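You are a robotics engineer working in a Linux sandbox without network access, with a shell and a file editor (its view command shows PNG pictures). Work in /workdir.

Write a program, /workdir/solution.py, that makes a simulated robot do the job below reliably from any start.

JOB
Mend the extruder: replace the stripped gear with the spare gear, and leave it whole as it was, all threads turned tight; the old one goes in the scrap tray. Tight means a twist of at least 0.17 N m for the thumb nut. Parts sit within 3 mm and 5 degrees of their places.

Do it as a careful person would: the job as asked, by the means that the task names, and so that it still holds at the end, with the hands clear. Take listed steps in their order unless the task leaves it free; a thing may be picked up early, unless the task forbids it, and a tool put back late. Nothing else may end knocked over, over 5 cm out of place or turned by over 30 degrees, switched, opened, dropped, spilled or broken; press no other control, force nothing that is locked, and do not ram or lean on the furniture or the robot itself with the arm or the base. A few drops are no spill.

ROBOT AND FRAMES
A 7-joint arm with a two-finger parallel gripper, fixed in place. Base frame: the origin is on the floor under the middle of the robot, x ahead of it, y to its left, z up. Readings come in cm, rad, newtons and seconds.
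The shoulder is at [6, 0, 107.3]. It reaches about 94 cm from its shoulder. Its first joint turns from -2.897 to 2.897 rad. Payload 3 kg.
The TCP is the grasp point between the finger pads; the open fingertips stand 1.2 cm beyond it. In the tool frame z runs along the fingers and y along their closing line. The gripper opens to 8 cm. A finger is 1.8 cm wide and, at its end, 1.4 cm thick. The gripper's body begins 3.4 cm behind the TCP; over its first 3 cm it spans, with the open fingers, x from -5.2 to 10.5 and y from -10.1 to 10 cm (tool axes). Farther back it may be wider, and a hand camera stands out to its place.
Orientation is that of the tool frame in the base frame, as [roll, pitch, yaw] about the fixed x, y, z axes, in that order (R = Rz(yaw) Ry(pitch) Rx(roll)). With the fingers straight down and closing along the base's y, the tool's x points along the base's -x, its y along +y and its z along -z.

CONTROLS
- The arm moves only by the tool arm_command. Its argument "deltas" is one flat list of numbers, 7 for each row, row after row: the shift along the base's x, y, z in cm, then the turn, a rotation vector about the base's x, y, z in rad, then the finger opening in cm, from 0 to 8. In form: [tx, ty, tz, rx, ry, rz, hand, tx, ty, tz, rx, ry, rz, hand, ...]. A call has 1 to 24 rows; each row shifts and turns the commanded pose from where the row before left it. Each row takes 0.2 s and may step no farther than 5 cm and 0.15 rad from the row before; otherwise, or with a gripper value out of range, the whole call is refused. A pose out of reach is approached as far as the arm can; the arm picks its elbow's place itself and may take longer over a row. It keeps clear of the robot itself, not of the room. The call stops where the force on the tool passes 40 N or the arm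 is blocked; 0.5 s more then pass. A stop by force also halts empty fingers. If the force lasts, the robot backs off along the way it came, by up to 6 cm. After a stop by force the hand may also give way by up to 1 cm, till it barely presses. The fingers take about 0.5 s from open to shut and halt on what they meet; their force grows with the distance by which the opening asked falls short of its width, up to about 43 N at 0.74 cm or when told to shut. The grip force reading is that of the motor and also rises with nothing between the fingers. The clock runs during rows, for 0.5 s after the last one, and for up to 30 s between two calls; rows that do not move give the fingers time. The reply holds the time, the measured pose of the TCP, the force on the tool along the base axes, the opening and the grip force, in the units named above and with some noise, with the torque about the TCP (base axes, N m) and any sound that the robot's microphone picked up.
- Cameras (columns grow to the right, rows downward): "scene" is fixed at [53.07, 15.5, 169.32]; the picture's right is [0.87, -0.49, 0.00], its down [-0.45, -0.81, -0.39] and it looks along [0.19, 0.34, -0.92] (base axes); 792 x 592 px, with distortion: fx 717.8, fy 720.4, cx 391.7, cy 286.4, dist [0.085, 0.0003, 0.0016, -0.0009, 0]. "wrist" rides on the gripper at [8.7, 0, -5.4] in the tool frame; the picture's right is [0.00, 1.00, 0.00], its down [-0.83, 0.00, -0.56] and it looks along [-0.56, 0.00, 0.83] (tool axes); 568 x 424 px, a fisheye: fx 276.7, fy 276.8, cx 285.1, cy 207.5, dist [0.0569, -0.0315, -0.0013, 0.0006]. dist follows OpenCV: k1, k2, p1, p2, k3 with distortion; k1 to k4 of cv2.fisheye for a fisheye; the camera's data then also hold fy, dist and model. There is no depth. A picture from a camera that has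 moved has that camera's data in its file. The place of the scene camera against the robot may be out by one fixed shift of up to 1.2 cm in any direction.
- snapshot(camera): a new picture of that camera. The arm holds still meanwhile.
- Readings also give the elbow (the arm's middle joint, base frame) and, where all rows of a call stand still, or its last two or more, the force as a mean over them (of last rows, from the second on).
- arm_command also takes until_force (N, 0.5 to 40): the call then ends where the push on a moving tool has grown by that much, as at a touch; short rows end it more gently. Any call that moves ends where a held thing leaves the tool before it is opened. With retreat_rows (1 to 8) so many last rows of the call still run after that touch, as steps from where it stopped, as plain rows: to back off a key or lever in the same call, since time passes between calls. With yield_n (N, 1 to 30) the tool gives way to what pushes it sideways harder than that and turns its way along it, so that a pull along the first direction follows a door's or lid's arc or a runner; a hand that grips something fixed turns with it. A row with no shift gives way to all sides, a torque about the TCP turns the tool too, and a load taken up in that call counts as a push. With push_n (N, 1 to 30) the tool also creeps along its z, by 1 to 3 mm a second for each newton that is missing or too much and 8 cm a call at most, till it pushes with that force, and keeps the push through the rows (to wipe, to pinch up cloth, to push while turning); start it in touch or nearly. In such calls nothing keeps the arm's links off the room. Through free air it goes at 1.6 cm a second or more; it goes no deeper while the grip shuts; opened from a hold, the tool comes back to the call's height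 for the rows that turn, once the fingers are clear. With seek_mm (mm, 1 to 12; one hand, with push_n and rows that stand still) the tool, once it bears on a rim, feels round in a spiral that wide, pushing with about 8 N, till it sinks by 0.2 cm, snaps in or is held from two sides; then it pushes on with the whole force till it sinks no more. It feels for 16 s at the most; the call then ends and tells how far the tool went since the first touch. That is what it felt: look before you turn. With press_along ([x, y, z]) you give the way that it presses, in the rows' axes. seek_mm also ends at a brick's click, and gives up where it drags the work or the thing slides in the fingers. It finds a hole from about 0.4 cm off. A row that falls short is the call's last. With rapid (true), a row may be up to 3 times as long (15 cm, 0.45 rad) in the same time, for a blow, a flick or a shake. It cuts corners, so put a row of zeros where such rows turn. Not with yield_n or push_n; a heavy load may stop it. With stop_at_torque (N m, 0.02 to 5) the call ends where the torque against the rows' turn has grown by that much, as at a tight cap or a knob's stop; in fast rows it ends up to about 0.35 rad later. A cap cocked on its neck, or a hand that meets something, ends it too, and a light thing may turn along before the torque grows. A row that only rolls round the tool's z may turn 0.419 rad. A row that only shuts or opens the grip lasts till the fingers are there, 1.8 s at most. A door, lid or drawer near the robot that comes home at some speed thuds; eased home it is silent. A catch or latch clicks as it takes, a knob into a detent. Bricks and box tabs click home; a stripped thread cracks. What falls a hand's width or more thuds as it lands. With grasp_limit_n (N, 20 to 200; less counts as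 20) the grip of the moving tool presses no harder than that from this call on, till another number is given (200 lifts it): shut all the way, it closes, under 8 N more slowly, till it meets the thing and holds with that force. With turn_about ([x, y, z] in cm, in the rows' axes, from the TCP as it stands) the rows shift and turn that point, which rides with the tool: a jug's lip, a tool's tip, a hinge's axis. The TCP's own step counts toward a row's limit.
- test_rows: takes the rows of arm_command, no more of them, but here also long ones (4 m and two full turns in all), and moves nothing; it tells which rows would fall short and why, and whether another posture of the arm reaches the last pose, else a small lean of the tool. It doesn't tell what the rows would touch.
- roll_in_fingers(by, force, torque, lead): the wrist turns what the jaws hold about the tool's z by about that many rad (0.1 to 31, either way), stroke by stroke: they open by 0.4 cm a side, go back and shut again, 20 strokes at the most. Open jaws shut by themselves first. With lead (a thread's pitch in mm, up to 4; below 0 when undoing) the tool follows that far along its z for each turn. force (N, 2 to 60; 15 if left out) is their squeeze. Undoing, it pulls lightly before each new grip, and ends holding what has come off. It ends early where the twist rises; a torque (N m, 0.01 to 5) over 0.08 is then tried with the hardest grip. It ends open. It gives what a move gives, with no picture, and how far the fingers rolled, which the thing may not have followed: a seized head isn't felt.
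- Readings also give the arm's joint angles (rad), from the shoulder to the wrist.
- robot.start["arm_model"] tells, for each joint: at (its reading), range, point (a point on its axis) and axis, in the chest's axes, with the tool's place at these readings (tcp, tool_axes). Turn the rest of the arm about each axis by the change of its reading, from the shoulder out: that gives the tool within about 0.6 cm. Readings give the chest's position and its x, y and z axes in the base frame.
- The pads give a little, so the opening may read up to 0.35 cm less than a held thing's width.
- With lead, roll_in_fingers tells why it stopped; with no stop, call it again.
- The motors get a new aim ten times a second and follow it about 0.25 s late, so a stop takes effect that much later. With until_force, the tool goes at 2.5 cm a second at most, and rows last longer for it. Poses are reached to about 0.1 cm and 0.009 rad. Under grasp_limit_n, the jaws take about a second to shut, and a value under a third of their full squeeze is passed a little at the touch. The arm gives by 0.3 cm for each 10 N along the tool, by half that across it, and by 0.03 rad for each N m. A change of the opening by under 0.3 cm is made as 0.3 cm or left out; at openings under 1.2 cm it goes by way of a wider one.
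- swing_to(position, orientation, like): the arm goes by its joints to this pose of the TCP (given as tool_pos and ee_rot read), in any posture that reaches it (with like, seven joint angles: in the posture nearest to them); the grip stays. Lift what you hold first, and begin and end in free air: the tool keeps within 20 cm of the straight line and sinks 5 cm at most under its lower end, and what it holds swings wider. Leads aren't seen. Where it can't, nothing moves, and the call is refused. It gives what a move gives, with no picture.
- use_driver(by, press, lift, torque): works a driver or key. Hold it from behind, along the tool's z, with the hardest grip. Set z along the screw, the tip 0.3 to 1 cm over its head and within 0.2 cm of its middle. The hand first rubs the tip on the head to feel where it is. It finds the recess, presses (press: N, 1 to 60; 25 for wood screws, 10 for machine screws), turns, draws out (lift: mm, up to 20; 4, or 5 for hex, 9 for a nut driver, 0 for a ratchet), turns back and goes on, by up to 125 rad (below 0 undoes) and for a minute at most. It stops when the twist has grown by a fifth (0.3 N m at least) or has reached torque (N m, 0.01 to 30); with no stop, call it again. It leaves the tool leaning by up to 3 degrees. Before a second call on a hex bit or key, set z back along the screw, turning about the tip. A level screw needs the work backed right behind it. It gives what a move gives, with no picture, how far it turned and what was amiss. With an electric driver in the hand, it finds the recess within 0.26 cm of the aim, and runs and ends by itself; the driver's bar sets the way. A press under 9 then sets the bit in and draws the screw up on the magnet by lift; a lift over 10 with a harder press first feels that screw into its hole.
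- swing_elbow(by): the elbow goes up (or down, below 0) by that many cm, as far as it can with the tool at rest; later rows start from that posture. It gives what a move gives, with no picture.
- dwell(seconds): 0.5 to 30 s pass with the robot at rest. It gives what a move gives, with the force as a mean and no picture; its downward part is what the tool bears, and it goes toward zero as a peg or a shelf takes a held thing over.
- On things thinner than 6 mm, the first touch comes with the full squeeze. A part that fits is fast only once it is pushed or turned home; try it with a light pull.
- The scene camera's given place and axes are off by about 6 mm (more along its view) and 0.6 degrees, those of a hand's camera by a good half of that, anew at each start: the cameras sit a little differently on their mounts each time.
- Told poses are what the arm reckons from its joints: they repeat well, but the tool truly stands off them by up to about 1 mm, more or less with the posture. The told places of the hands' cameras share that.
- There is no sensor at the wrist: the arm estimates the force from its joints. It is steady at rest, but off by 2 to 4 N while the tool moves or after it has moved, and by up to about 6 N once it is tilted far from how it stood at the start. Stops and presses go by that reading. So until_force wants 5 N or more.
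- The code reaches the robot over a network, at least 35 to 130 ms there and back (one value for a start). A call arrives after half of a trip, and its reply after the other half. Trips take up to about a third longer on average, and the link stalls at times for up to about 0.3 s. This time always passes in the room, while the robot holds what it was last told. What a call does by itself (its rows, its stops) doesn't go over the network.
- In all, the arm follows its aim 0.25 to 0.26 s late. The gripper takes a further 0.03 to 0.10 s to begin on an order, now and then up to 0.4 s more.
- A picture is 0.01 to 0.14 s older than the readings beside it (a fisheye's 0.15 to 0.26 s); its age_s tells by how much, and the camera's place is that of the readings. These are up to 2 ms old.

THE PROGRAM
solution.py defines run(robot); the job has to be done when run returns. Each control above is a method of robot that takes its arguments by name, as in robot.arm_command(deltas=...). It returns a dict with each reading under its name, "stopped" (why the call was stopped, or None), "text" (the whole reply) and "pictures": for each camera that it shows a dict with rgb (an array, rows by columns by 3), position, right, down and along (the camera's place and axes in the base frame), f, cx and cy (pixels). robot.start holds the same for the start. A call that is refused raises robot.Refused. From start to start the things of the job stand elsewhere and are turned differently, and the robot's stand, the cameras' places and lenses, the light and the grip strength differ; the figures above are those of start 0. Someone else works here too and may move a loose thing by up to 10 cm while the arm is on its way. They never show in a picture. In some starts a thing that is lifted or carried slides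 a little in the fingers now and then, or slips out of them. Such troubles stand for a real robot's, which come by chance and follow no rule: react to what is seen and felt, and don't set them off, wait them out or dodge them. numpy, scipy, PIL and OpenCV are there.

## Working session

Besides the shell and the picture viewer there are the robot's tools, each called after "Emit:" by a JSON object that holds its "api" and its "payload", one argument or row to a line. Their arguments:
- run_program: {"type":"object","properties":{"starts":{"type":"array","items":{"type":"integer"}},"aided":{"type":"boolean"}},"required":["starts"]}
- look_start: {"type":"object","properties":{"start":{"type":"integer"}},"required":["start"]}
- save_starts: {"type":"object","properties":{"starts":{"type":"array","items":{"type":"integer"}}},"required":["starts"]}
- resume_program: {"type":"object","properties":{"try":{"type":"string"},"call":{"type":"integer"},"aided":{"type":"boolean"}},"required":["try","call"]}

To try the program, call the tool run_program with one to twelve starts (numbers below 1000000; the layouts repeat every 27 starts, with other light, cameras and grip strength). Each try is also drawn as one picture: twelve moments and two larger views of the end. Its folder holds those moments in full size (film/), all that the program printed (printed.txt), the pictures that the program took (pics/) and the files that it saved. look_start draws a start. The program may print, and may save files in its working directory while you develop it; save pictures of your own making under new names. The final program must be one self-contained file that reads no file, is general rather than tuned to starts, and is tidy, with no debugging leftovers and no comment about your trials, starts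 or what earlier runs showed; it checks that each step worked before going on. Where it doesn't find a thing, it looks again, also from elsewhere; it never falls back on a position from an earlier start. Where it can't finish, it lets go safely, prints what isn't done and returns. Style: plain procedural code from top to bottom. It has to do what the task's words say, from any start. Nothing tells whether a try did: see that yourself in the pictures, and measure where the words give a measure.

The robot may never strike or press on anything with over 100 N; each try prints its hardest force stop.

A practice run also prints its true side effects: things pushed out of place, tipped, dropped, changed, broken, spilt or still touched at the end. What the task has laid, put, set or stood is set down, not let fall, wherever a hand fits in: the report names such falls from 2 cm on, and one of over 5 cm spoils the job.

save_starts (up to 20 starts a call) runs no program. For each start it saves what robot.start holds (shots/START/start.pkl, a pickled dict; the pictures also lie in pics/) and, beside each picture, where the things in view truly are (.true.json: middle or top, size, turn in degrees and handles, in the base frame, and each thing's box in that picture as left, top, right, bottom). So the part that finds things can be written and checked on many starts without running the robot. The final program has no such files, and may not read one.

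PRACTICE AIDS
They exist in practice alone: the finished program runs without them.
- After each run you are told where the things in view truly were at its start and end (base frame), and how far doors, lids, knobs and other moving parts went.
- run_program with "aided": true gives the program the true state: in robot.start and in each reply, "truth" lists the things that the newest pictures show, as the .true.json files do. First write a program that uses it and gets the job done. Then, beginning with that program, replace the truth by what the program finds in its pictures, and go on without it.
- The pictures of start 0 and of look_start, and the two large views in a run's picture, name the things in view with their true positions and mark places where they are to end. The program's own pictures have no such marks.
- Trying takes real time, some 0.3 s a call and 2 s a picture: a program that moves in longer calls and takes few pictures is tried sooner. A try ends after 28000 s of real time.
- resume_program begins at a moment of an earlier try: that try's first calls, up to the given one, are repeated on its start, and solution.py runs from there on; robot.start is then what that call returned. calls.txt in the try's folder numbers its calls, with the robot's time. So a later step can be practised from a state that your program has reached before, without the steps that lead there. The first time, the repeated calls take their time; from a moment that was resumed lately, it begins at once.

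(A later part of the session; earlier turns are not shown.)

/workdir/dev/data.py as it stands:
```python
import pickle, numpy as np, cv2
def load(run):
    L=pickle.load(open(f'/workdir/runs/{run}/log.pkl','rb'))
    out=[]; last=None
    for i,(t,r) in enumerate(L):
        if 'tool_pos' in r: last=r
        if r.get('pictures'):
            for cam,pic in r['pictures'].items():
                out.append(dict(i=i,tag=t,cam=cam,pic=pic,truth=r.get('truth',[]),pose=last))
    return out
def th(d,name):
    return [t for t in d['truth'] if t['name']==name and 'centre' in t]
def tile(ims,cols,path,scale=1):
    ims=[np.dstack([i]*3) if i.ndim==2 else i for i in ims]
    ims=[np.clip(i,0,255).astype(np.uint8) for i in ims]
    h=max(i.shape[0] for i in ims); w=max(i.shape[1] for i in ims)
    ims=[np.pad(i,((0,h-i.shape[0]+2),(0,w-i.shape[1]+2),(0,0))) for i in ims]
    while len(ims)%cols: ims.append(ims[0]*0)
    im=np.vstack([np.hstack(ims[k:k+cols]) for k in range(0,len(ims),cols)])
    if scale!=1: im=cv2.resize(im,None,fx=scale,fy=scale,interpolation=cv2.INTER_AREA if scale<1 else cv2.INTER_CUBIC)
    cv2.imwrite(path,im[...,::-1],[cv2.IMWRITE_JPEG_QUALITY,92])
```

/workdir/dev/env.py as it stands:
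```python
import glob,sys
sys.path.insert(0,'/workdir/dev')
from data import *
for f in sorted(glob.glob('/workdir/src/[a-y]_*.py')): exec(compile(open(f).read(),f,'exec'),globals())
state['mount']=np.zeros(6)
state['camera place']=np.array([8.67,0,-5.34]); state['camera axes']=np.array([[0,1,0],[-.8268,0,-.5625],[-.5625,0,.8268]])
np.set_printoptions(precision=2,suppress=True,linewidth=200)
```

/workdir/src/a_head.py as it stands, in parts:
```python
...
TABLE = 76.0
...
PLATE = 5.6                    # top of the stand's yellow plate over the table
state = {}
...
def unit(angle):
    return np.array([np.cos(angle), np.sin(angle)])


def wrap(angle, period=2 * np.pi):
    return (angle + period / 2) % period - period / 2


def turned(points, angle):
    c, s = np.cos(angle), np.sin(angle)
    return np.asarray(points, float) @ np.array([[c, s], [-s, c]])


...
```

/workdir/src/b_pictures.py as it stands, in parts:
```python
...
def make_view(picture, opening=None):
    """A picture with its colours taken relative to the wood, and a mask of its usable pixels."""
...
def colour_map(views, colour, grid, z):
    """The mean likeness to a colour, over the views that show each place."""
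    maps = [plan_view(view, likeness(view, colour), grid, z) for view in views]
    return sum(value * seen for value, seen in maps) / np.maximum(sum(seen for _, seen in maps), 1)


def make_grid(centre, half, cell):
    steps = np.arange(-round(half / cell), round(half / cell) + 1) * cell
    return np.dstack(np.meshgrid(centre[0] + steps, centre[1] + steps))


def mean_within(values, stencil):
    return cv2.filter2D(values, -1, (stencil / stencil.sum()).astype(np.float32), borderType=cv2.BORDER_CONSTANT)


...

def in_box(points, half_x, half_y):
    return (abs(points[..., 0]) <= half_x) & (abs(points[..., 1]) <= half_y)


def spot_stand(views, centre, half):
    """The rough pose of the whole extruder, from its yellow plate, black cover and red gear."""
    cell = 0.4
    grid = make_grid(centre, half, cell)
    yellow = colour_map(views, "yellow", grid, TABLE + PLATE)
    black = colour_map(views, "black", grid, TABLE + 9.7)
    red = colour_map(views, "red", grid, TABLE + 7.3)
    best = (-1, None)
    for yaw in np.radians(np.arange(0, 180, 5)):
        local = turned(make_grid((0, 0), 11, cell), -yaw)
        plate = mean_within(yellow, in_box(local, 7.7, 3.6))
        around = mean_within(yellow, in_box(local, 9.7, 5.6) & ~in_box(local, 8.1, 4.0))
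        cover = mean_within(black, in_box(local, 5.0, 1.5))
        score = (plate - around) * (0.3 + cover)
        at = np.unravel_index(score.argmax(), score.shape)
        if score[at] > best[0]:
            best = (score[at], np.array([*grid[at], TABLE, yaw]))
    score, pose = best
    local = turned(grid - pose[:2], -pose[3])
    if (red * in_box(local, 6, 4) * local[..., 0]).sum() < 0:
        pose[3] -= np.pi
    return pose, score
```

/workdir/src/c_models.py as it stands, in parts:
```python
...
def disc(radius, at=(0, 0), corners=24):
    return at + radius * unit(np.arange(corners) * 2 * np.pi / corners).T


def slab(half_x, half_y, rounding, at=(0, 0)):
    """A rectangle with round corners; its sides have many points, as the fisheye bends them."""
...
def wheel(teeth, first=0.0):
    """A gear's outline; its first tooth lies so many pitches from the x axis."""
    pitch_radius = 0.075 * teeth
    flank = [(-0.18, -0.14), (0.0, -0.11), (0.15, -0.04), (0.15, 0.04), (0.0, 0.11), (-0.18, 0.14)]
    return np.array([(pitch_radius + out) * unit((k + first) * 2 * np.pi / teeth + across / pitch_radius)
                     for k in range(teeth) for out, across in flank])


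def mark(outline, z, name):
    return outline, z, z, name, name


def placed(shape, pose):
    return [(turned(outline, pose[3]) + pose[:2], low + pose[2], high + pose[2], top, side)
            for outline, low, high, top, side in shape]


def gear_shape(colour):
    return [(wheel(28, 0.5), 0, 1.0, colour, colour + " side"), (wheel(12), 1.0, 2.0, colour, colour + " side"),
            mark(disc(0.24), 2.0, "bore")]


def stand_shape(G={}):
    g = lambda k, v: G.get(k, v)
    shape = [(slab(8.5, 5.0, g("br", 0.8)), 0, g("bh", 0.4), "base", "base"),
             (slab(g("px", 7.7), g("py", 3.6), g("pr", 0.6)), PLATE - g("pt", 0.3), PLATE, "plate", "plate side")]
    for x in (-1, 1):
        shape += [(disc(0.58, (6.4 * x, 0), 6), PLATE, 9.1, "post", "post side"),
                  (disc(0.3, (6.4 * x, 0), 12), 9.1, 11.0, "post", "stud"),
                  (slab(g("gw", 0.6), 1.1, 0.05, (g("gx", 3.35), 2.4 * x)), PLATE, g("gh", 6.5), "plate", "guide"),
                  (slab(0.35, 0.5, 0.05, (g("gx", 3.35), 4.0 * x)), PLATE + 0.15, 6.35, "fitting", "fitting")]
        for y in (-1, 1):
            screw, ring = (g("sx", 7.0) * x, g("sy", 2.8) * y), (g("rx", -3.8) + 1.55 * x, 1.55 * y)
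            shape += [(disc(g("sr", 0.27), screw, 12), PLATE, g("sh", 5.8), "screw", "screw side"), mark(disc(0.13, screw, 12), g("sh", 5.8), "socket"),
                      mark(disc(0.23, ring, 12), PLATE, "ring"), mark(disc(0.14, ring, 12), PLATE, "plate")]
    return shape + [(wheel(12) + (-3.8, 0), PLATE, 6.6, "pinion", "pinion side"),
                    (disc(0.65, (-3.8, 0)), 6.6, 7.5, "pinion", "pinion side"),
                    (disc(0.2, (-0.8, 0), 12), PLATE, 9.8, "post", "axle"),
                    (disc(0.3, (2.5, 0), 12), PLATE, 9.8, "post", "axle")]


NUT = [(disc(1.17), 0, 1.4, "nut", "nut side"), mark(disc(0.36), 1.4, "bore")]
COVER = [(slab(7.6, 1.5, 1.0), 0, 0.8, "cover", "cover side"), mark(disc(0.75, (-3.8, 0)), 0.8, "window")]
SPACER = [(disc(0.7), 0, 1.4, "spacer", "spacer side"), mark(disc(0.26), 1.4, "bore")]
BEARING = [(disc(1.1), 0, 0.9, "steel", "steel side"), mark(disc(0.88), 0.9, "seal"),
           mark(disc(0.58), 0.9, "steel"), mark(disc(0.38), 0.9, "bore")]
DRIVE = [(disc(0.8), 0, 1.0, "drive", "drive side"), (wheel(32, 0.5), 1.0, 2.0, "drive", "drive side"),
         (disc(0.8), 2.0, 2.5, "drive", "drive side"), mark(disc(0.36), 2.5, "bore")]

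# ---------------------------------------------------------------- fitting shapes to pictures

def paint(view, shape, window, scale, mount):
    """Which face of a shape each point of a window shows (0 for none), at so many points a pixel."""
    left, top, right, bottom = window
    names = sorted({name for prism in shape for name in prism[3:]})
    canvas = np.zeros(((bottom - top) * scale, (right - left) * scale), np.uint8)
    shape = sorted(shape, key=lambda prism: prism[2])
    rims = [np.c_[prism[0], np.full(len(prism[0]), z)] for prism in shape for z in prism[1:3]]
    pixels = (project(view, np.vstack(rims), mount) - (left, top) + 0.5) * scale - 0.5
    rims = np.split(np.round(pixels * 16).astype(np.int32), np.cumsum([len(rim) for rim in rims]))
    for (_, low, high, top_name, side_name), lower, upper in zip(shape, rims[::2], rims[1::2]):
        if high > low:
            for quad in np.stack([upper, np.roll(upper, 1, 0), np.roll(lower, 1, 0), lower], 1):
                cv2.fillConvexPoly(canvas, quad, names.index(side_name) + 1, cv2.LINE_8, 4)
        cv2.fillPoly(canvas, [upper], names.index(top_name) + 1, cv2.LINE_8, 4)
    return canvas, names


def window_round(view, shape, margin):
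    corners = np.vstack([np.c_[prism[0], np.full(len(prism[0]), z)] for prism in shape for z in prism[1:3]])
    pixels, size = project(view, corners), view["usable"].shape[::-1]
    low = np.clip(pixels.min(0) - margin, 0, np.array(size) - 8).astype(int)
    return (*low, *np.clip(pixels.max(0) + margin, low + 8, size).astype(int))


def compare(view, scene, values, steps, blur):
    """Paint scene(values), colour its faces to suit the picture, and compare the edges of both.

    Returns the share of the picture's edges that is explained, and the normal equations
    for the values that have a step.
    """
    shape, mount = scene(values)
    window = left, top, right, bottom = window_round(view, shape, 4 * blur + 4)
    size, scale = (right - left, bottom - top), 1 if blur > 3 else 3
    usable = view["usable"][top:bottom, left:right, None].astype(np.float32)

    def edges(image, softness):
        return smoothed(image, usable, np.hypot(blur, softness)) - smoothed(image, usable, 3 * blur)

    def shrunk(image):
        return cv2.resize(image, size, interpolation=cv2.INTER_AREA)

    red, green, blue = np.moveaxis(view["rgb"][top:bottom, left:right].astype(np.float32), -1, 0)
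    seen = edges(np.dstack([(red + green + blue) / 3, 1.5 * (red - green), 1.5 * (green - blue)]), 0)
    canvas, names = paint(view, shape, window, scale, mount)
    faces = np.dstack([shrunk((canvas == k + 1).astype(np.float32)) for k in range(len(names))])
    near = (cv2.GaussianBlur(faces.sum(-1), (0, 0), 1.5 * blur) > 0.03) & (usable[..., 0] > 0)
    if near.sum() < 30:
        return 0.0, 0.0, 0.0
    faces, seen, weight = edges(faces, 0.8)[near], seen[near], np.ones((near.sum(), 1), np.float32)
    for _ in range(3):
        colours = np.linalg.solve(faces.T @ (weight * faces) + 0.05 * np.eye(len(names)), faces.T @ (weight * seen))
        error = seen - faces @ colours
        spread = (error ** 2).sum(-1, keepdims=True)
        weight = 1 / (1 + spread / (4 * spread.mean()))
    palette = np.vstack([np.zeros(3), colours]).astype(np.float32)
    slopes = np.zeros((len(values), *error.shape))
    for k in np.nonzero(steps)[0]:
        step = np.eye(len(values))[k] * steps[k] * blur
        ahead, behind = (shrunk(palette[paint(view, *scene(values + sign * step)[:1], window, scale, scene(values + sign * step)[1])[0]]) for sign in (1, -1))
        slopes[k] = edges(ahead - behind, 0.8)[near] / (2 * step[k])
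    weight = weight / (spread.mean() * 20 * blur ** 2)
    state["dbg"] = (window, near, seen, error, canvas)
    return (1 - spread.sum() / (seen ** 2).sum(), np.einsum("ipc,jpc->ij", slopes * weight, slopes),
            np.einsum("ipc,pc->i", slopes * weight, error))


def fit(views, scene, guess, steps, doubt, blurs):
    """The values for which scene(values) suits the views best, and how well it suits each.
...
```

```bash
cd /workdir && sed -i 's/(-3.8, 0)/(-3.81, 0)/g; s/(-0.8, 0)/(-0.79, 0)/; s/(2.5, 0)/(2.53, 0)/; s/g("rx", -3.8)/g("rx", -3.81)/' src/c_models.py && cd dev && cat > t3.py <<'E'
exec(open('env.py').read())
import time,sys
def whole(G={}):
    s=stand_shape(G)
    for sh,x,z in ((gear_shape('old'),-.79,5.6),(DRIVE,2.53,5.6),(SPACER,-.79,7.6),(BEARING,2.53,8.1),(COVER,0,9.1),(NUT,-6.4,9.9),(NUT,6.4,9.9)):
        s=s+placed(sh,(x,0,z,0))
    return s
def overlay(v,shape,mount,k=2):
    w=window_round(v,shape,10); c,_=paint(v,shape,w,k,mount)
    im=cv2.resize((255*(v['rgb'][w[1]:w[3],w[0]:w[2]]/255.)**.7).astype(np.uint8),None,fx=k,fy=k,interpolation=cv2.INTER_CUBIC)
    e=(c!=np.roll(c,1,0))|(c!=np.roll(c,1,1)); im[e]=im[e]//2+np.uint8([0,127,127]); return im
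if __name__=='__main__':
  W=whole(); ims=[]; R={}
  for run in sys.argv[1:]:
    D=load(run); st=th(D[0],'extruder stand')[0]
    V=[make_view(d['pic'],8) for d in D if d['tag']=='calib']; S=[make_view(d['pic'],8) for d in D if d['tag']=='survey']
    p,_=spot_stand(S,st['centre'],15); t0=time.time()
    scene=lambda x:(placed(W,x[:4]),x[4:])
    x,sh=fit(V,scene,[*p,0,0,0,0,0,0],[.03,.03,0,.004]+[0]*6,[1,1,1,.1]+[1]*6,[8,8,5,5])
    x,sh=fit(V,scene,x,[.03,.03,0,.004,.03,.03,.04,.002,.002,.004],[1,1,1,.1,.3,.3,.4,.006,.006,.006],[3.5,3.5,2,2,1.2,1.2,1.2])
    print(run,'err',x[:2]-st['centre'][:2],'%.1f'%np.degrees(wrap(x[3]-np.radians(st['yaw']))),'mount',x[4:7],x[7:]*1000,'share',sh,'%.0fs'%(time.time()-t0))
    R[run]=x
    if len(ims)<5: ims+=[overlay(v,*scene(x)) for v in V]
  pickle.dump(R,open('/tmp/R.pkl','wb'))
  tile(ims,3,'/tmp/m.jpg')
E
python3 t3.py 011_start{1,3,4} 010_start16
```

```text
011_start1 err [-0.02  0.07] -0.0 mount [ 0.11 -0.16 -0.44] [ 3.54 -3.12 -1.98] share [0.71 0.75 0.65 0.66 0.71] 15s
011_start3 err [-0.05  0.03] -0.5 mount [-0.38 -0.25  1.1 ] [-0.53 -2.15 -4.75] share [0.71 0.65 0.64 0.57 0.71] 15s
011_start4 err [ 0.01 -0.04] 0.2 mount [-0.45 -0.18  0.02] [-2.76 -3.55 -3.38] share [0.67 0.63 0.56 0.66 0.72] 13s
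010_start16 err [0.08 0.13] 0.3 mount [-0.26 -0.02  0.2 ] [0.22 1.2  4.78] share [0.46 0.74 0.58 0.27 0.66] 15s
```

View /tmp/m.jpg

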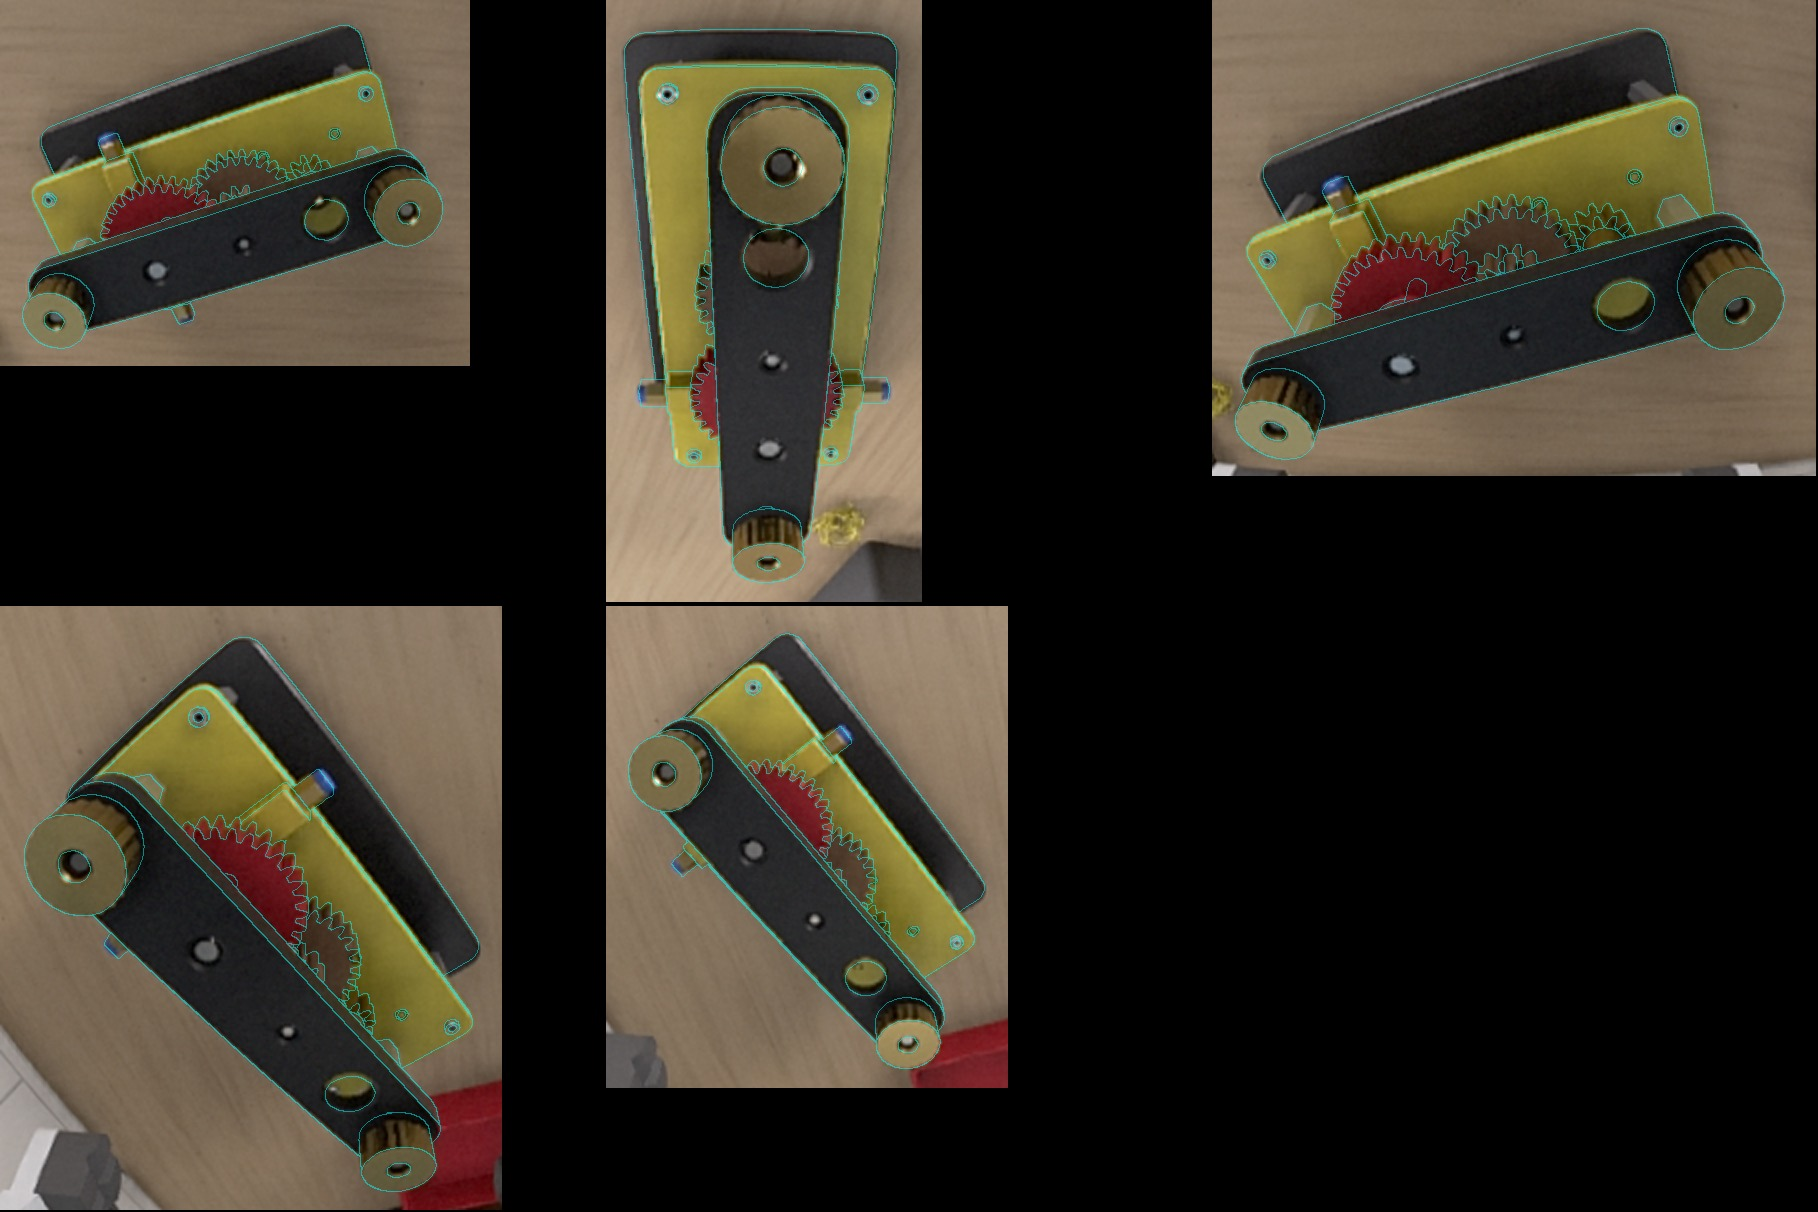

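```bash
cd /workdir/dev && cat > t4.py <<'E'
exec(open('env.py').read())
import time,sys
from multiprocessing import Pool
cv2.setNumThreads(1)
G0=dict(bx=8.5,by=5.0,bh=.4,br=.8,px=7.7,py=3.6,pr=.6,pt=.3,sx=7.0,sy=2.8,sh=5.8,sr=.27,rx=-3.81,gx=3.35,gw=.6,gh=6.5,cx=7.6,cy=1.5,cr=1.0,wr=.75,nr=1.17,nb=.36,nx=6.4,nt=1.4,leg=.45)
K=list(G0)
def whole(G):
    g=G.get
    s=[(slab(g('bx'),g('by'),g('br')),0,g('bh'),'base','base side')]+stand_shape(G)[1:]
    for x in (-1,1):
        for y in (-1,1): s.append((disc(g('leg'),(g('sx')*x,g('sy')*y),8),g('bh'),5.2,'leg','leg'))
    cov=[(slab(g('cx'),g('cy'),g('cr')),0,.8,'cover','cover side'),mark(disc(g('wr'),(-3.81,0)),.8,'window')]
    nut=[(disc(g('nr')),0,g('nt'),'nut','nut side'),mark(disc(g('nb')),g('nt'),'bore')]
    for sh,x,z in ((gear_shape('old'),-.79,5.6),(DRIVE,2.53,5.6),(cov,0,9.1),(nut,-g('nx'),9.9),(nut,g('nx'),9.9)):
        s=s+placed(sh,(x,0,z,0))
    return s
runs=[f'011_start{s}' for s in (1,3,4,5,6,7,8,9)]
VV={};X={}
ST=[.03,.03,0,.004,.03,.03,.04,.002,.002,.004]; DB=[1,1,1,.1,.3,.3,.6,.006,.006,.006]
def init(run):
    D=load(run); st=th(D[0],'extruder stand')[0]; W=whole(G0)
    scene=lambda x:(placed(W,x[:4]),x[4:])
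    x,sh=fit(VV[run],scene,[*st['centre'][:2],76,np.radians(st['yaw']),0,0,0,0,0,0],ST,DB,[5,3.5,3.5,2,2,1.2]); return x
def work(a):
    run,x,g=a
    scene=lambda y:(placed(whole(dict(zip(K,y[10:]))),y[:4]),y[4:10])
    r=[compare(v,scene,np.r_[x,g],np.r_[ST,[.04]*len(K)],1.2) for v in VV[run]]
    return np.mean([q[0] for q in r]),sum(q[1] for q in r),sum(q[2] for q in r)
for run in runs: VV[run]=[make_view(d['pic'],8) for d in load(run) if d['tag']=='calib']
with Pool(2) as P:
    X=P.map(init,runs); g=np.array(list(G0.values())); g0=g.copy(); n=len(runs)
    for it in range(7):
        res=P.map(work,[(r,x,g) for r,x in zip(runs,X)])
        N=np.zeros((10*n+len(K),)*2); b=np.zeros(len(N))
        for i,(s,A,p) in enumerate(res):
            ix=np.r_[10*i:10*i+10,10*n:len(N)]; N[np.ix_(ix,ix)]+=A; b[ix]+=p
            f=1/np.array(DB)**2; N[ix[:10],ix[:10]]+=f; b[ix[4:10]]-=f[4:]*X[i][4:]
        ix=np.arange(10*n,len(N)); N[ix,ix]+=1/.2**2; b[ix]+=(g0-g)/.2**2
        d=np.linalg.solve(N,b)*1.3; X=[x+d[10*i:10*i+10] for i,x in enumerate(X)]; g=g+d[10*n:]
        print(it,np.mean([r[0] for r in res]).round(3),' '.join('%s %.3f'%kv for kv in zip(K,g)) if it in (3,6) else '',flush=True)
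for r,x in zip(runs,X):
    st=th(load(r)[0],'extruder stand')[0]
    print(r,x[:2]-st['centre'][:2],'%.2f'%np.degrees(wrap(x[3]-np.radians(st['yaw']))),x[4:7],x[7:]*1000)
E
time python3 t4.py
```

```text
0 0.674 
1 0.705 
2 0.713 
3 0.716 bx 8.525 by 5.009 bh 0.749 br 0.822 px 7.820 py 3.611 pr 0.651 pt 0.375 sx 7.015 sy 2.807 sh 5.750 sr 0.289 rx -3.824 gx 3.381 gw 0.566 gh 6.472 cx 7.623 cy 1.486 cr 1.040 wr 0.785 nr 1.175 nb 0.375 nx 6.422 nt 1.385 leg 0.492
4 0.718 
5 0.718 
6 0.719 bx 8.518 by 5.001 bh 0.819 br 0.819 px 7.825 py 3.611 pr 0.652 pt 0.426 sx 7.021 sy 2.810 sh 5.743 sr 0.293 rx -3.828 gx 3.384 gw 0.563 gh 6.470 cx 7.629 cy 1.488 cr 1.039 wr 0.788 nr 1.176 nb 0.375 nx 6.427 nt 1.387 leg 0.501
011_start1 [-0.01  0.07] 0.08 [ 0.12 -0.16 -0.54] [ 2.72 -2.52  0.46]
011_start3 [-0.04  0.03] -0.37 [-0.41 -0.25  1.05] [-0.83 -3.98 -4.02]
011_start4 [ 0.   -0.04] 0.32 [-0.47 -0.22 -0.06] [-2.19 -4.92 -1.89]
011_start5 [ 0.08 -0.13] -0.63 [0.11 0.3  0.14] [-0.14 -6.17 -5.08]
011_start6 [-0.01 -0.01] 0.22 [0.42 0.1  0.26] [ 2.17 -0.25  2.89]
011_start7 [-0.04 -0.06] -0.03 [ 0.04  0.27 -0.18] [9.2  0.94 3.  ]
011_start8 [ 0.02 -0.04] -0.33 [ 0.08  0.02 -0.41] [ 5.62 -2.5  -5.11]
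011_start9 [-0.06 -0.07] -0.42 [-0.13 -0.12 -0.13] [ 1.12 -4.06 -0.28]
real	3m54.222s
user	7m32.375s
sys	0m4.362s
```

```bash
cd /workdir && grep -n "" dev/e4.py | sed -n 8,48p; grep -n "" dev/e7.py | sed -n 18,50p
```

```text
8:    az = np.radians(45)
9:    for k, (sgn, park) in enumerate(((1, [47, 33]), (-1, [44, 36]))):
10:        n = c + sgn * 6.4 * u
11:        R = down(az - 1.3)
12:        move(robot, [*n, 90], R, hand=3.6); settle(robot, [*n, 90], R)
13:        snap(robot)
14:        z = 87.3
15:        move(robot, [*n, z], R, step=1); settle(robot, [*n, z], R)
16:        for s in range(16):
17:            grip(robot, 0, grasp_limit_n=30 if s == 0 else 20)
18:            m = 7; a = 2.6 / m
19:            send(robot, [[0, 0, a * 0.1 / 2 / np.pi, 0, 0, a, 0]] * m, 'undo')
20:            if s >= 12:
21:                send(robot, [[0, 0, 0.12, 0, 0, 0, 0]] + [[0] * 7] * 3, 'pull')
22:                show(snap(robot), ['thumb nut', 'extruder stand'])
23:                if s == 15: break
24:                send(robot, [[0, 0, -0.12, 0, 0, 0, 0]], 'back')
25:            grip(robot, 3.4)
26:            send(robot, [[0, 0, 0, 0, 0, -a, 3.4]] * m, 'back')
27:        print('real', time.time() - t0)
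28:        move(robot, S['cp'] + [0, 0, 2.5], step=0.5)
29:        move(robot, S['cp'], down(az), turn=0.4)
30:        snap(robot)
31:        move(robot, [*park, 90]); move(robot, [*park, 78.2]); snap(robot)
32:        move(robot, [*park, 77.0], step=0.2, until_force=5)
33:        snap(robot)
34:        grip(robot, 4)
35:        move(robot, [*park, 81]); snap(robot)
36:        move(robot, [park[0] + 4, park[1] + 4, 81]); show(snap(robot), ['thumb nut', 'extruder stand'])
37:        move(robot, [*park, 92])
38:    print('real', time.time() - t0)
39:  finally:
40:    save()
18:        move(robot, [*n, 92], down(az + 1.3))
19:        move(robot, [*n, 89.0]); show(snap(robot), ['thumb nut'])
20:        r = move(robot, [*n, 87.5], step=0.2, until_force=5, tag='insert')
21:        show(snap(robot), ['thumb nut'])
22:        move(robot, S['cp'] - [0, 0, 0.08], tag='press')
23:        for s in range(12 if k == 0 else 17):
24:            if s: send(robot, [[0] * 7], 'move')
25:            m = 7; a = 2.6 / m
26:            r = send(robot, [[0, 0, -a * 0.1 / 2 / np.pi, 0, 0, -a, 0]] * m + [[0] * 7] * 2, 'do', **({'stop_at_torque': 0.25} if k else {}))
27:            if s in (0, 1, 5, 11) or r['stopped']: show(snap(robot), ['thumb nut'])
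28:            if r['stopped']: print(r['text']); break
29:            send(robot, [[0] * 6 + [3.4]], 'move')
30:            move(robot, S['cp'], down(az + 1.3), turn=0.4)
31:        if k == 0:
32:            for s in range(6):
33:                r = robot.roll_in_fingers(by=2.6, force=20, torque=0.25, lead=1.0)
34:                S.pop('cp'); note(r, 'roll'); S['hand'] = 3.5
35:                if r['stopped']: print(r['text']); break
36:                move(robot, S['cp'], down(az + 1.3), turn=0.4)
37:            show(snap(robot), ['thumb nut'])
38:        else:
39:            send(robot, [[0] * 6 + [3.4]], 'open')
40:        move(robot, S['cp'], down(az), turn=0.4)
41:        send(robot, [[0] * 6 + [3.4]] * 4, 'rest')
42:        grip(robot, 0, n=4, grasp_limit_n=200)
43:        for s in range(10):
44:            r = send(robot, [[0, 0, 0, 0, 0, -0.02, 0]] + [[0] * 7] * 3, 'tw')
45:            if r['torque'][2] > 0.55: break
46:        show(snap(robot), ['thumb nut', 'extruder stand'])
47:        send(robot, [[0] * 6 + [3.4]] * 4, 'open')
48:    move(robot, [*S['cp'][:2], 92])
49:    print('real', time.time() - t0)
50:  finally:
```

```bash
cd /workdir && python3 - <<'E'
s=open('src/c_models.py').read()
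a=s.index('def stand_shape'); b=s.index('# ---------------------------------------------------------------- fitting')
s=s[:a]+'''def stand_shape():
    shape = [(slab(8.5, 5.0, 0.8), 0, 0.8, "base", "base side"),
             (slab(7.8, 3.6, 0.62), 5.15, PLATE, "plate", "plate side"),
             (disc(0.2, (-0.79, 0), 12), PLATE, 9.8, "post", "axle"),
             (disc(0.3, (2.53, 0), 12), PLATE, 9.8, "post", "axle")]
    for x in (-1, 1):
        shape += [(disc(0.58, (6.4 * x, 0), 6), PLATE, 9.1, "post", "post side"),
                  (disc(0.3, (6.4 * x, 0), 12), 9.1, 11.0, "post", "stud"),
                  (slab(0.57, 1.1, 0.05, (3.38, 2.4 * x)), PLATE, 6.47, "plate", "guide"),
                  (slab(0.35, 0.5, 0.05, (3.38, 4.0 * x)), 5.75, 6.35, "fitting", "fitting")]
        for y in (-1, 1):
            screw, ring = (7.0 * x, 2.8 * y), (-3.81 + 1.55 * x, 1.55 * y)
            shape += [(disc(0.5, screw, 8), 0.8, 5.1, "leg", "leg"),
                      (disc(0.29, screw, 12), PLATE, 5.74, "screw", "screw side"),
                      mark(disc(0.13, screw, 12), 5.74, "socket"),
                      mark(disc(0.23, ring, 12), PLATE, "ring"), mark(disc(0.14, ring, 12), PLATE, "plate")]
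    return shape


NUT = [(disc(1.18), 0, 1.4, "nut", "nut side"), mark(disc(0.37), 1.4, "bore")]
SHAPES = {
    "stand": stand_shape(),
    "tray": [(slab(4.5, 5.0, 0.7), 0, 2.5, "rim", "tray side"), mark(slab(4.15, 4.65, 0.4), 2.5, "inside")],
    "pinion": [(wheel(12), 0, 1.0, "pinion", "pinion side"), (disc(0.65), 1.0, 1.9, "pinion", "pinion side")],
    "first nut": NUT,
    "second nut": NUT,
    "cover": [(slab(7.6, 1.5, 1.0), 0, 0.8, "cover", "cover side"), mark(disc(0.78, (-3.81, 0)), 0.8, "window")],
    "spacer": [(disc(0.7), 0, 1.4, "spacer", "spacer side"), mark(disc(0.26), 1.4, "bore")],
    "bearing": [(disc(1.1), 0, 0.9, "steel", "steel side"), mark(disc(0.88), 0.9, "seal"),
                mark(disc(0.58), 0.9, "steel"), mark(disc(0.38), 0.9, "bore")],
    "drive gear": [(disc(0.8), 0, 1.0, "drive", "drive side"), (wheel(32, 0.5), 1.0, 2.0, "drive", "drive side"),
                   (disc(0.8), 2.0, 2.5, "drive", "drive side"), mark(disc(0.36), 2.5, "bore")],
    "stripped gear": gear_shape("brown"),
    "spare gear": gear_shape("white"),
}

# Where each part sits: along the stand, and its foot over the table.
SEATS = {"pinion": (-3.81, PLATE), "stripped gear": (-0.79, PLATE), "spare gear": (-0.79, PLATE),
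         "drive gear": (2.53, PLATE), "spacer": (-0.79, 7.6), "bearing": (2.53, 8.1), "cover": (0.0, 9.1),
         "first nut": (-6.4, 9.9), "second nut": (6.4, 9.9)}

# How each part is held: the TCP over its foot, its width between the pads, and the opening to clear it.
GRIPS = {"first nut": (1.4, 2.3, 3.6), "second nut": (1.4, 2.3, 3.6), "cover": (1.35, 2.95, 4.4),
         "spacer": (1.4, 1.35, 3.0), "bearing": (1.35, 2.13, 3.6), "drive gear": (2.5, 5.03, 6.4),
         "stripped gear": (2.4, 2.0, 3.2), "spare gear": (2.4, 2.0, 3.4)}


def shape_of(name):
    """A thing's shape as it is now: the stand comes with the parts that sit on it."""
    shape = SHAPES[name]
    if name == "stand":
        for part, turn in state["fitted"].items():
            shape = shape + placed(SHAPES[part], (SEATS[part][0], 0, SEATS[part][1], turn))
    return shape


def seat_of(name):
    x, y, _, yaw = state["at"]["stand"]
    return np.array([*((x, y) + SEATS[name][0] * unit(yaw)), TABLE + SEATS[name][1]])


'''+s[b:]
s=s.replace('''        ahead, behind = (shrunk(palette[paint(view, *scene(values + sign * step)[:1], window, scale, scene(values + sign * step)[1])[0]]) for sign in (1, -1))
''','''        ahead, behind = (shrunk(palette[paint(view, scene(values + way), window, scale)[0]]) for way in (step, -step))
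''').replace('def paint(view, shape, window, scale, mount):','def paint(view, painting, window, scale):').replace('''    left, top, right, bottom = window
    names =''','''    (shape, mount), (left, top, right, bottom) = painting, window
    names =''').replace('''    shape, mount = scene(values)
    window = left, top, right, bottom = window_round(view, shape, 4 * blur + 4)''','''    window = left, top, right, bottom = window_round(view, scene(values)[0], 4 * blur + 4)''').replace('canvas, names = paint(view, shape, window, scale, mount)','canvas, names = paint(view, scene(values), window, scale)')
s+='''

def fit_pose(views, name, guess, blurs, doubt=1.0):
    """The pose of a thing that stands at a known height, and the share of its edges that this explains."""
    shape = shape_of(name)
    radius = max(np.linalg.norm(prism[0], axis=1).max() for prism in shape)
    step = min(np.linalg.norm(view["position"] - guess[:3]) / view["f"] for view in views) / 2
    steps = [step, step, 0, step / radius if radius > 2 else 0]
    pose, shares = fit(views, lambda pose: (placed(shape, pose), None), guess, steps, [doubt, doubt, 1, 0.2], blurs)
    return pose, shares.max()


def best_pose(views, name, poses, blur):
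    """Of several poses for a thing, the one that suits the views best."""
    shape = shape_of(name)
    shares = [sum(compare(view, lambda pose: (placed(shape, pose), None), pose, [], blur)[0] for view in views)
              for pose in poses]
    return np.array(poses[np.argmax(shares)])


def hide(view, shape):
    """Take the pixels that a shape covers out of a view."""
    canvas = paint(view, (shape, None), (0, 0, *view["usable"].shape[::-1]), 1)[0]
    view["usable"][cv2.dilate(canvas, np.ones((9, 9))) > 0] = 0
'''
open('src/c_models.py','w').write(s)

s=open('src/b_pictures.py').read()
a=s.index('def spot_stand')
s=s[:a]+'''def spot(views, colour, z, half_size, rounding, centre, reach):
    """Rough poses of patches of a colour with that outline at that height, each with a score, the best first."""
    cell = 0.4
    grid = make_grid(centre, reach, cell)
    found = colour_map(views, colour, grid, TABLE + z)
    yaws = np.radians(np.arange(0, 180, 5)) if max(half_size) > rounding else [0.0]
    scores = []
    for yaw in yaws:
        local = abs(turned(make_grid((0, 0), np.hypot(*half_size) + 2.5, cell), -yaw))
        outside = np.linalg.norm(np.maximum(local - half_size + rounding, 0), axis=-1) - rounding
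        scores.append(mean_within(found, outside < 0) - 1.5 * mean_within(found, abs(outside - 1.4) < 0.8))
    best, turn = np.max(scores, 0), np.argmax(scores, 0)
    peaks = np.argwhere((best == ndimage.maximum_filter(best, 11)) & (best > 0.15))
    spots = [(np.array([*grid[row, column], TABLE, yaws[turn[row, column]]]), best[row, column]) for row, column in peaks]
    return sorted(spots, key=lambda found: -found[1])[:4]
'''
a=s.index('def in_box'); b=s.index('def spot(')
s=s[:a]+s[b:]
open('src/b_pictures.py','w').write(s)
E
cd dev && python3 - <<'E'
exec(open('env.py').read())
import json
L=pickle.load(open('../runs/006_start1/log.pkl','rb'))
for i,(t,r) in enumerate(L):
    if t=='pull': print(L[i-1][1]['tool_pos'][2],r['tool_pos'][2],L[i-1][1]['ft_force'][2],r['mean force'][2],end=' | ')
print()
for s in range(40):
    d=pickle.load(open(f'../shots/{s}/start.pkl','rb'))
    T={t['name']:t for c in ('scene','wrist') for t in json.load(open(f'../shots/{s}/pics/000_{c}.true.json'))['things'] if 'centre' in t}
    st=T['extruder stand']; v=make_view(d['pictures']['scene'])
    print(s,[('%.1f %.0f %.2f'%(np.hypot(*(p[:2]-st['centre'][:2])),np.degrees(wrap(p[3]-np.radians(st['yaw']),np.pi)),sc)) for p,sc in spot([v],'yellow',PLATE,(7.8,3.6),.6,(35,20),75)],end='; ')
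print()
for run in [f'011_start{s}' for s in (1,3,4,5,6,7,8,9)]+[f'010_start{s}' for s in (0,13,16,17,23,25)]:
    D=[d for d in load(run) if d['tag']=='survey']; V=[make_view(d['pic'],8) for d in D]
    T={t['name']:t for d in D for t in d['truth'] if 'centre' in t}; c=T['extruder stand']['centre']
    print(run[4:],[[('%.1f %.0f %.2f'%(np.hypot(*(p[:2]-T[n]['centre'][:2])),np.degrees(wrap(p[3]-np.radians(T[n]['yaw']),np.pi))*(a[2][0]>3),sc)) for p,sc in spot(V,*a,c,45)] for n,a in (('extruder stand',('yellow',PLATE,(7.8,3.6),.6)),('scrap tray',('red',1.5,(4.5,5),.7)),('spare gear',('white',1.0,(2.1,2.1),2.1)))])
E
```

```text
88.16 88.16 0.7 -1.68 | 88.19 88.22 0.7 -2.41 | 88.29 88.38 0.7 1.04 | 88.36 88.46 1.2 0.16 | 88.19 88.19 0.5 -2.13 | 88.31 88.31 0.6 -1.51 | 88.35 88.46 -0.6 -0.11 | 88.39 88.51 0.1 -0.3 | 
0 ['0.8 1 0.46', '27.0 6 0.22', '27.0 6 0.22', '27.3 6 0.22']; 1 ['1.3 -2 0.45', '3.7 -2 0.39', '7.0 -2 0.22', '7.6 3 0.21']; 2 ['0.2 -5 0.52', '12.5 -5 0.26', '12.2 -5 0.26', '12.6 -5 0.26']; 3 ['0.9 -2 0.45', '6.2 -2 0.24', '17.9 -7 0.20', '17.6 -7 0.20']; 4 ['2.2 2 0.47', '20.3 -3 0.22', '20.2 -3 0.22', '20.6 -3 0.22']; 5 ['1.1 0 0.43', '5.9 -45 0.23', '14.7 25 0.19', '15.0 25 0.19']; 6 ['0.9 1 0.43', '6.7 1 0.23', '22.5 -54 0.21', '22.8 -54 0.21']; 7 ['0.6 -2 0.45', '5.4 -2 0.22', '26.7 -17 0.21', '26.5 -17 0.21']; 8 ['2.1 -1 0.51', '5.7 -1 0.33', '13.9 24 0.21', '13.8 24 0.21']; 9 ['0.8 -1 0.49', '5.3 -1 0.28', '20.2 -61 0.20', '19.9 -61 0.20']; 10 ['0.9 2 0.47', '5.2 2 0.28', '15.8 -13 0.22', '16.1 -13 0.22']; 11 ['0.7 0 0.45', '21.5 -10 0.22', '21.8 -10 0.22', '21.3 -10 0.22']; 12 ['0.8 -2 0.45', '4.9 -37 0.28', '15.3 -2 0.24', '15.6 -2 0.24']; 13 ['1.6 -8 0.56', '7.0 37 0.28', '14.2 -63 0.28', '18.0 -53 0.17']; 14 ['1.4 4 0.44', '5.4 9 0.23', '16.8 9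 0.22', '16.6 9 0.22']; 15 ['0.6 1 0.45', '13.9 1 0.19', '13.5 1 0.19', '13.9 1 0.19']; 16 ['1.6 -1 0.50', '5.8 -1 0.31', '17.6 -11 0.24', '17.2 -11 0.24']; 17 ['1.3 -14 0.44', '29.2 6 0.25', '29.5 6 0.25', '29.1 6 0.25']; 18 ['0.7 -2 0.49', '4.8 -2 0.29', '18.1 -52 0.21', '18.5 -52 0.21']; 19 ['0.8 1 0.43', '5.0 -39 0.25', '14.6 1 0.22', '14.9 1 0.22']; 20 ['2.3 0 0.45', '5.3 0 0.38', '6.9 0 0.23', '13.8 20 0.18']; 21 ['1.7 -1 0.50', '5.5 -1 0.30', '18.2 -56 0.21', '18.1 -56 0.21']; 22 ['0.6 -3 0.47', '4.8 -3 0.28', '18.4 2 0.23', '18.5 2 0.23']; 23 ['1.3 -1 0.46', '5.0 -1 0.23', '16.3 4 0.19', '16.7 4 0.19']; 24 ['0.6 2 0.48', '6.0 2 0.25', '17.5 47 0.23', '17.9 47 0.23']; 25 ['1.5 2 0.42', '4.7 -3 0.38', '5.3 -48 0.24', '27.7 -3 0.23']; 26 ['2.1 -1 0.45', '4.9 4 0.33', '3.5 4 0.25', '22.8 -21 0.22']; 27 ['0.3 1 0.45', '3.9 1 0.35', '27.0 6 0.22', '27.3 6 0.22']; 28 ['0.4 -2 0.43', '5.2 -42 0.24', '20.6 -22 0.18', '20.5 -22 0.18']; 29 ['1.6 0 0.44', '6.9 -40 0.27', '11.4 -5 0.21', '11.2 -5 0.21']; 30 ['0.3 -2 0.48', '6.0 -7 0.26', '18.6 -7 0.23', '18.9 -7 0.23']; 31 ['0.6 2 0.45', '6.7 2 0.24', '22.2 -3 0.21', '22.6 -3 0.21']; 32 ['0.8 0 0.48', '4.4 0 0.32', '6.2 0 0.22', '14.8 25 0.18']; 33 ['0.9 1 0.47', '3.9 1 0.33', '5.2 1 0.25', '23.8 -54 0.21']; 34 ['1.8 -2 0.45', '5.1 -2 0.33', '7.1 -2 0.23', '24.9 -17 0.20']; 35 ['0.5 -1 0.44', '15.9 24 0.21', '16.2 24 0.21', '15.8 24 0.21']; 36 ['2.0 -1 0.48', '3.1 -1 0.30', '21.9 -61 0.24', '22.3 -61 0.24']; 37 ['2.5 2 0.47', '5.8 2 0.36', '6.1 2 0.25', '15.1 -13 0.20']; 38 ['0.7 0 0.47', '4.1 0 0.37', '5.7 0 0.24', '21.6 -10 0.22']; 39 ['2.1 -2 0.43', '12.3 -2 0.21', '12.2 -2 0.21', '12.5 -2 0.21']; 
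start1 [['0.4 -2 0.40', '18.7 -17 0.24', '19.4 -17 0.24', '5.2 -2 0.23'], ['0.5 -90 0.92'], ['0.4 -0 0.83', '33.8 -0 0.44', '69.2 -0 0.40', '53.2 -0 0.33']]
start3 [['0.4 -2 0.49', '18.9 -2 0.22', '14.0 -12 0.15'], ['0.6 0 0.89'], ['0.4 -0 0.84', '55.1 -0 0.51', '50.6 -0 0.44', '27.7 -0 0.34']]
start4 [['0.4 -3 0.52', '5.7 -3 0.30'], ['0.6 0 0.91', '23.8 -40 0.16'], ['0.4 -0 0.84', '57.6 -0 0.59', '28.2 -0 0.51', '44.2 -0 0.46']]
start5 [['0.9 0 0.48', '15.3 30 0.24', '6.1 0 0.20', '20.0 25 0.17'], ['0.6 -85 0.88'], ['0.5 0 0.87', '42.3 0 0.40', '44.8 0 0.39', '34.3 0 0.33']]
start6 [['0.4 1 0.42', '23.0 -49 0.25', '5.3 -4 0.25'], ['0.3 0 0.90'], ['0.6 -0 0.88', '32.1 -0 0.51', '20.9 -0 0.40', '51.3 -0 0.36']]
start7 [['0.9 -2 0.41', '25.2 -12 0.24', '24.4 -12 0.24', '6.5 -2 0.23'], ['0.6 0 0.89'], ['1.0 -0 0.86', '30.5 -0 0.72', '16.6 -0 0.41', '34.6 -0 0.32']]
start8 [['1.1 -1 0.48', '5.2 -36 0.23', '14.8 29 0.22', '14.1 29 0.22'], ['0.2 0 0.91'], ['0.1 0 0.81', '58.4 0 0.46', '19.6 0 0.44', '28.7 0 0.44']]
start9 [['0.4 -1 0.47', '19.3 -66 0.24', '24.9 -61 0.17', '24.7 -61 0.17'], ['0.3 0 0.92'], ['0.2 0 0.91', '28.7 0 0.44', '46.8 0 0.41', '32.0 0 0.40']]
start0 [['1.1 -4 0.45'], ['0.5 -1 0.88', '23.2 -21 0.16'], ['0.4 0 0.88', '44.7 0 0.68', '40.0 0 0.47', '58.3 0 0.24']]
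start13 [['0.9 2 0.37', '5.1 -43 0.29'], ['0.4 0 0.94'], ['0.6 -0 0.81', '61.3 -0 0.61', '32.9 -0 0.49', '30.3 -0 0.48']]
start16 [['0.6 -1 0.45', '16.4 -11 0.27', '16.0 -11 0.27', '15.6 -11 0.27'], ['0.4 -1 0.94'], ['0.5 0 0.92', '38.6 0 0.43', '60.9 0 0.42', '58.9 0 0.41']]
start17 [['0.8 -4 0.47', '5.1 1 0.25'], ['0.7 0 0.88', '24.5 -55 0.19'], ['0.5 -0 0.80', '44.0 -0 0.79', '54.4 -0 0.31']]
start23 [['1.1 -6 0.50', '5.1 -46 0.27', '7.9 -6 0.18', '5.8 84 0.16'], ['0.4 0 0.86', '26.4 -90 0.21', '26.8 -90 0.21'], ['0.1 -0 0.95', '33.4 -0 0.56', '30.5 -0 0.28', '26.2 -0 0.24']]
start25 [['0.4 2 0.38', '27.8 -8 0.22', '28.0 -8 0.22', '5.7 2 0.21'], ['0.4 1 0.95'], ['0.8 -0 0.88', '52.0 -0 0.44', '15.1 -0 0.37', '31.0 -0 0.33']]
```

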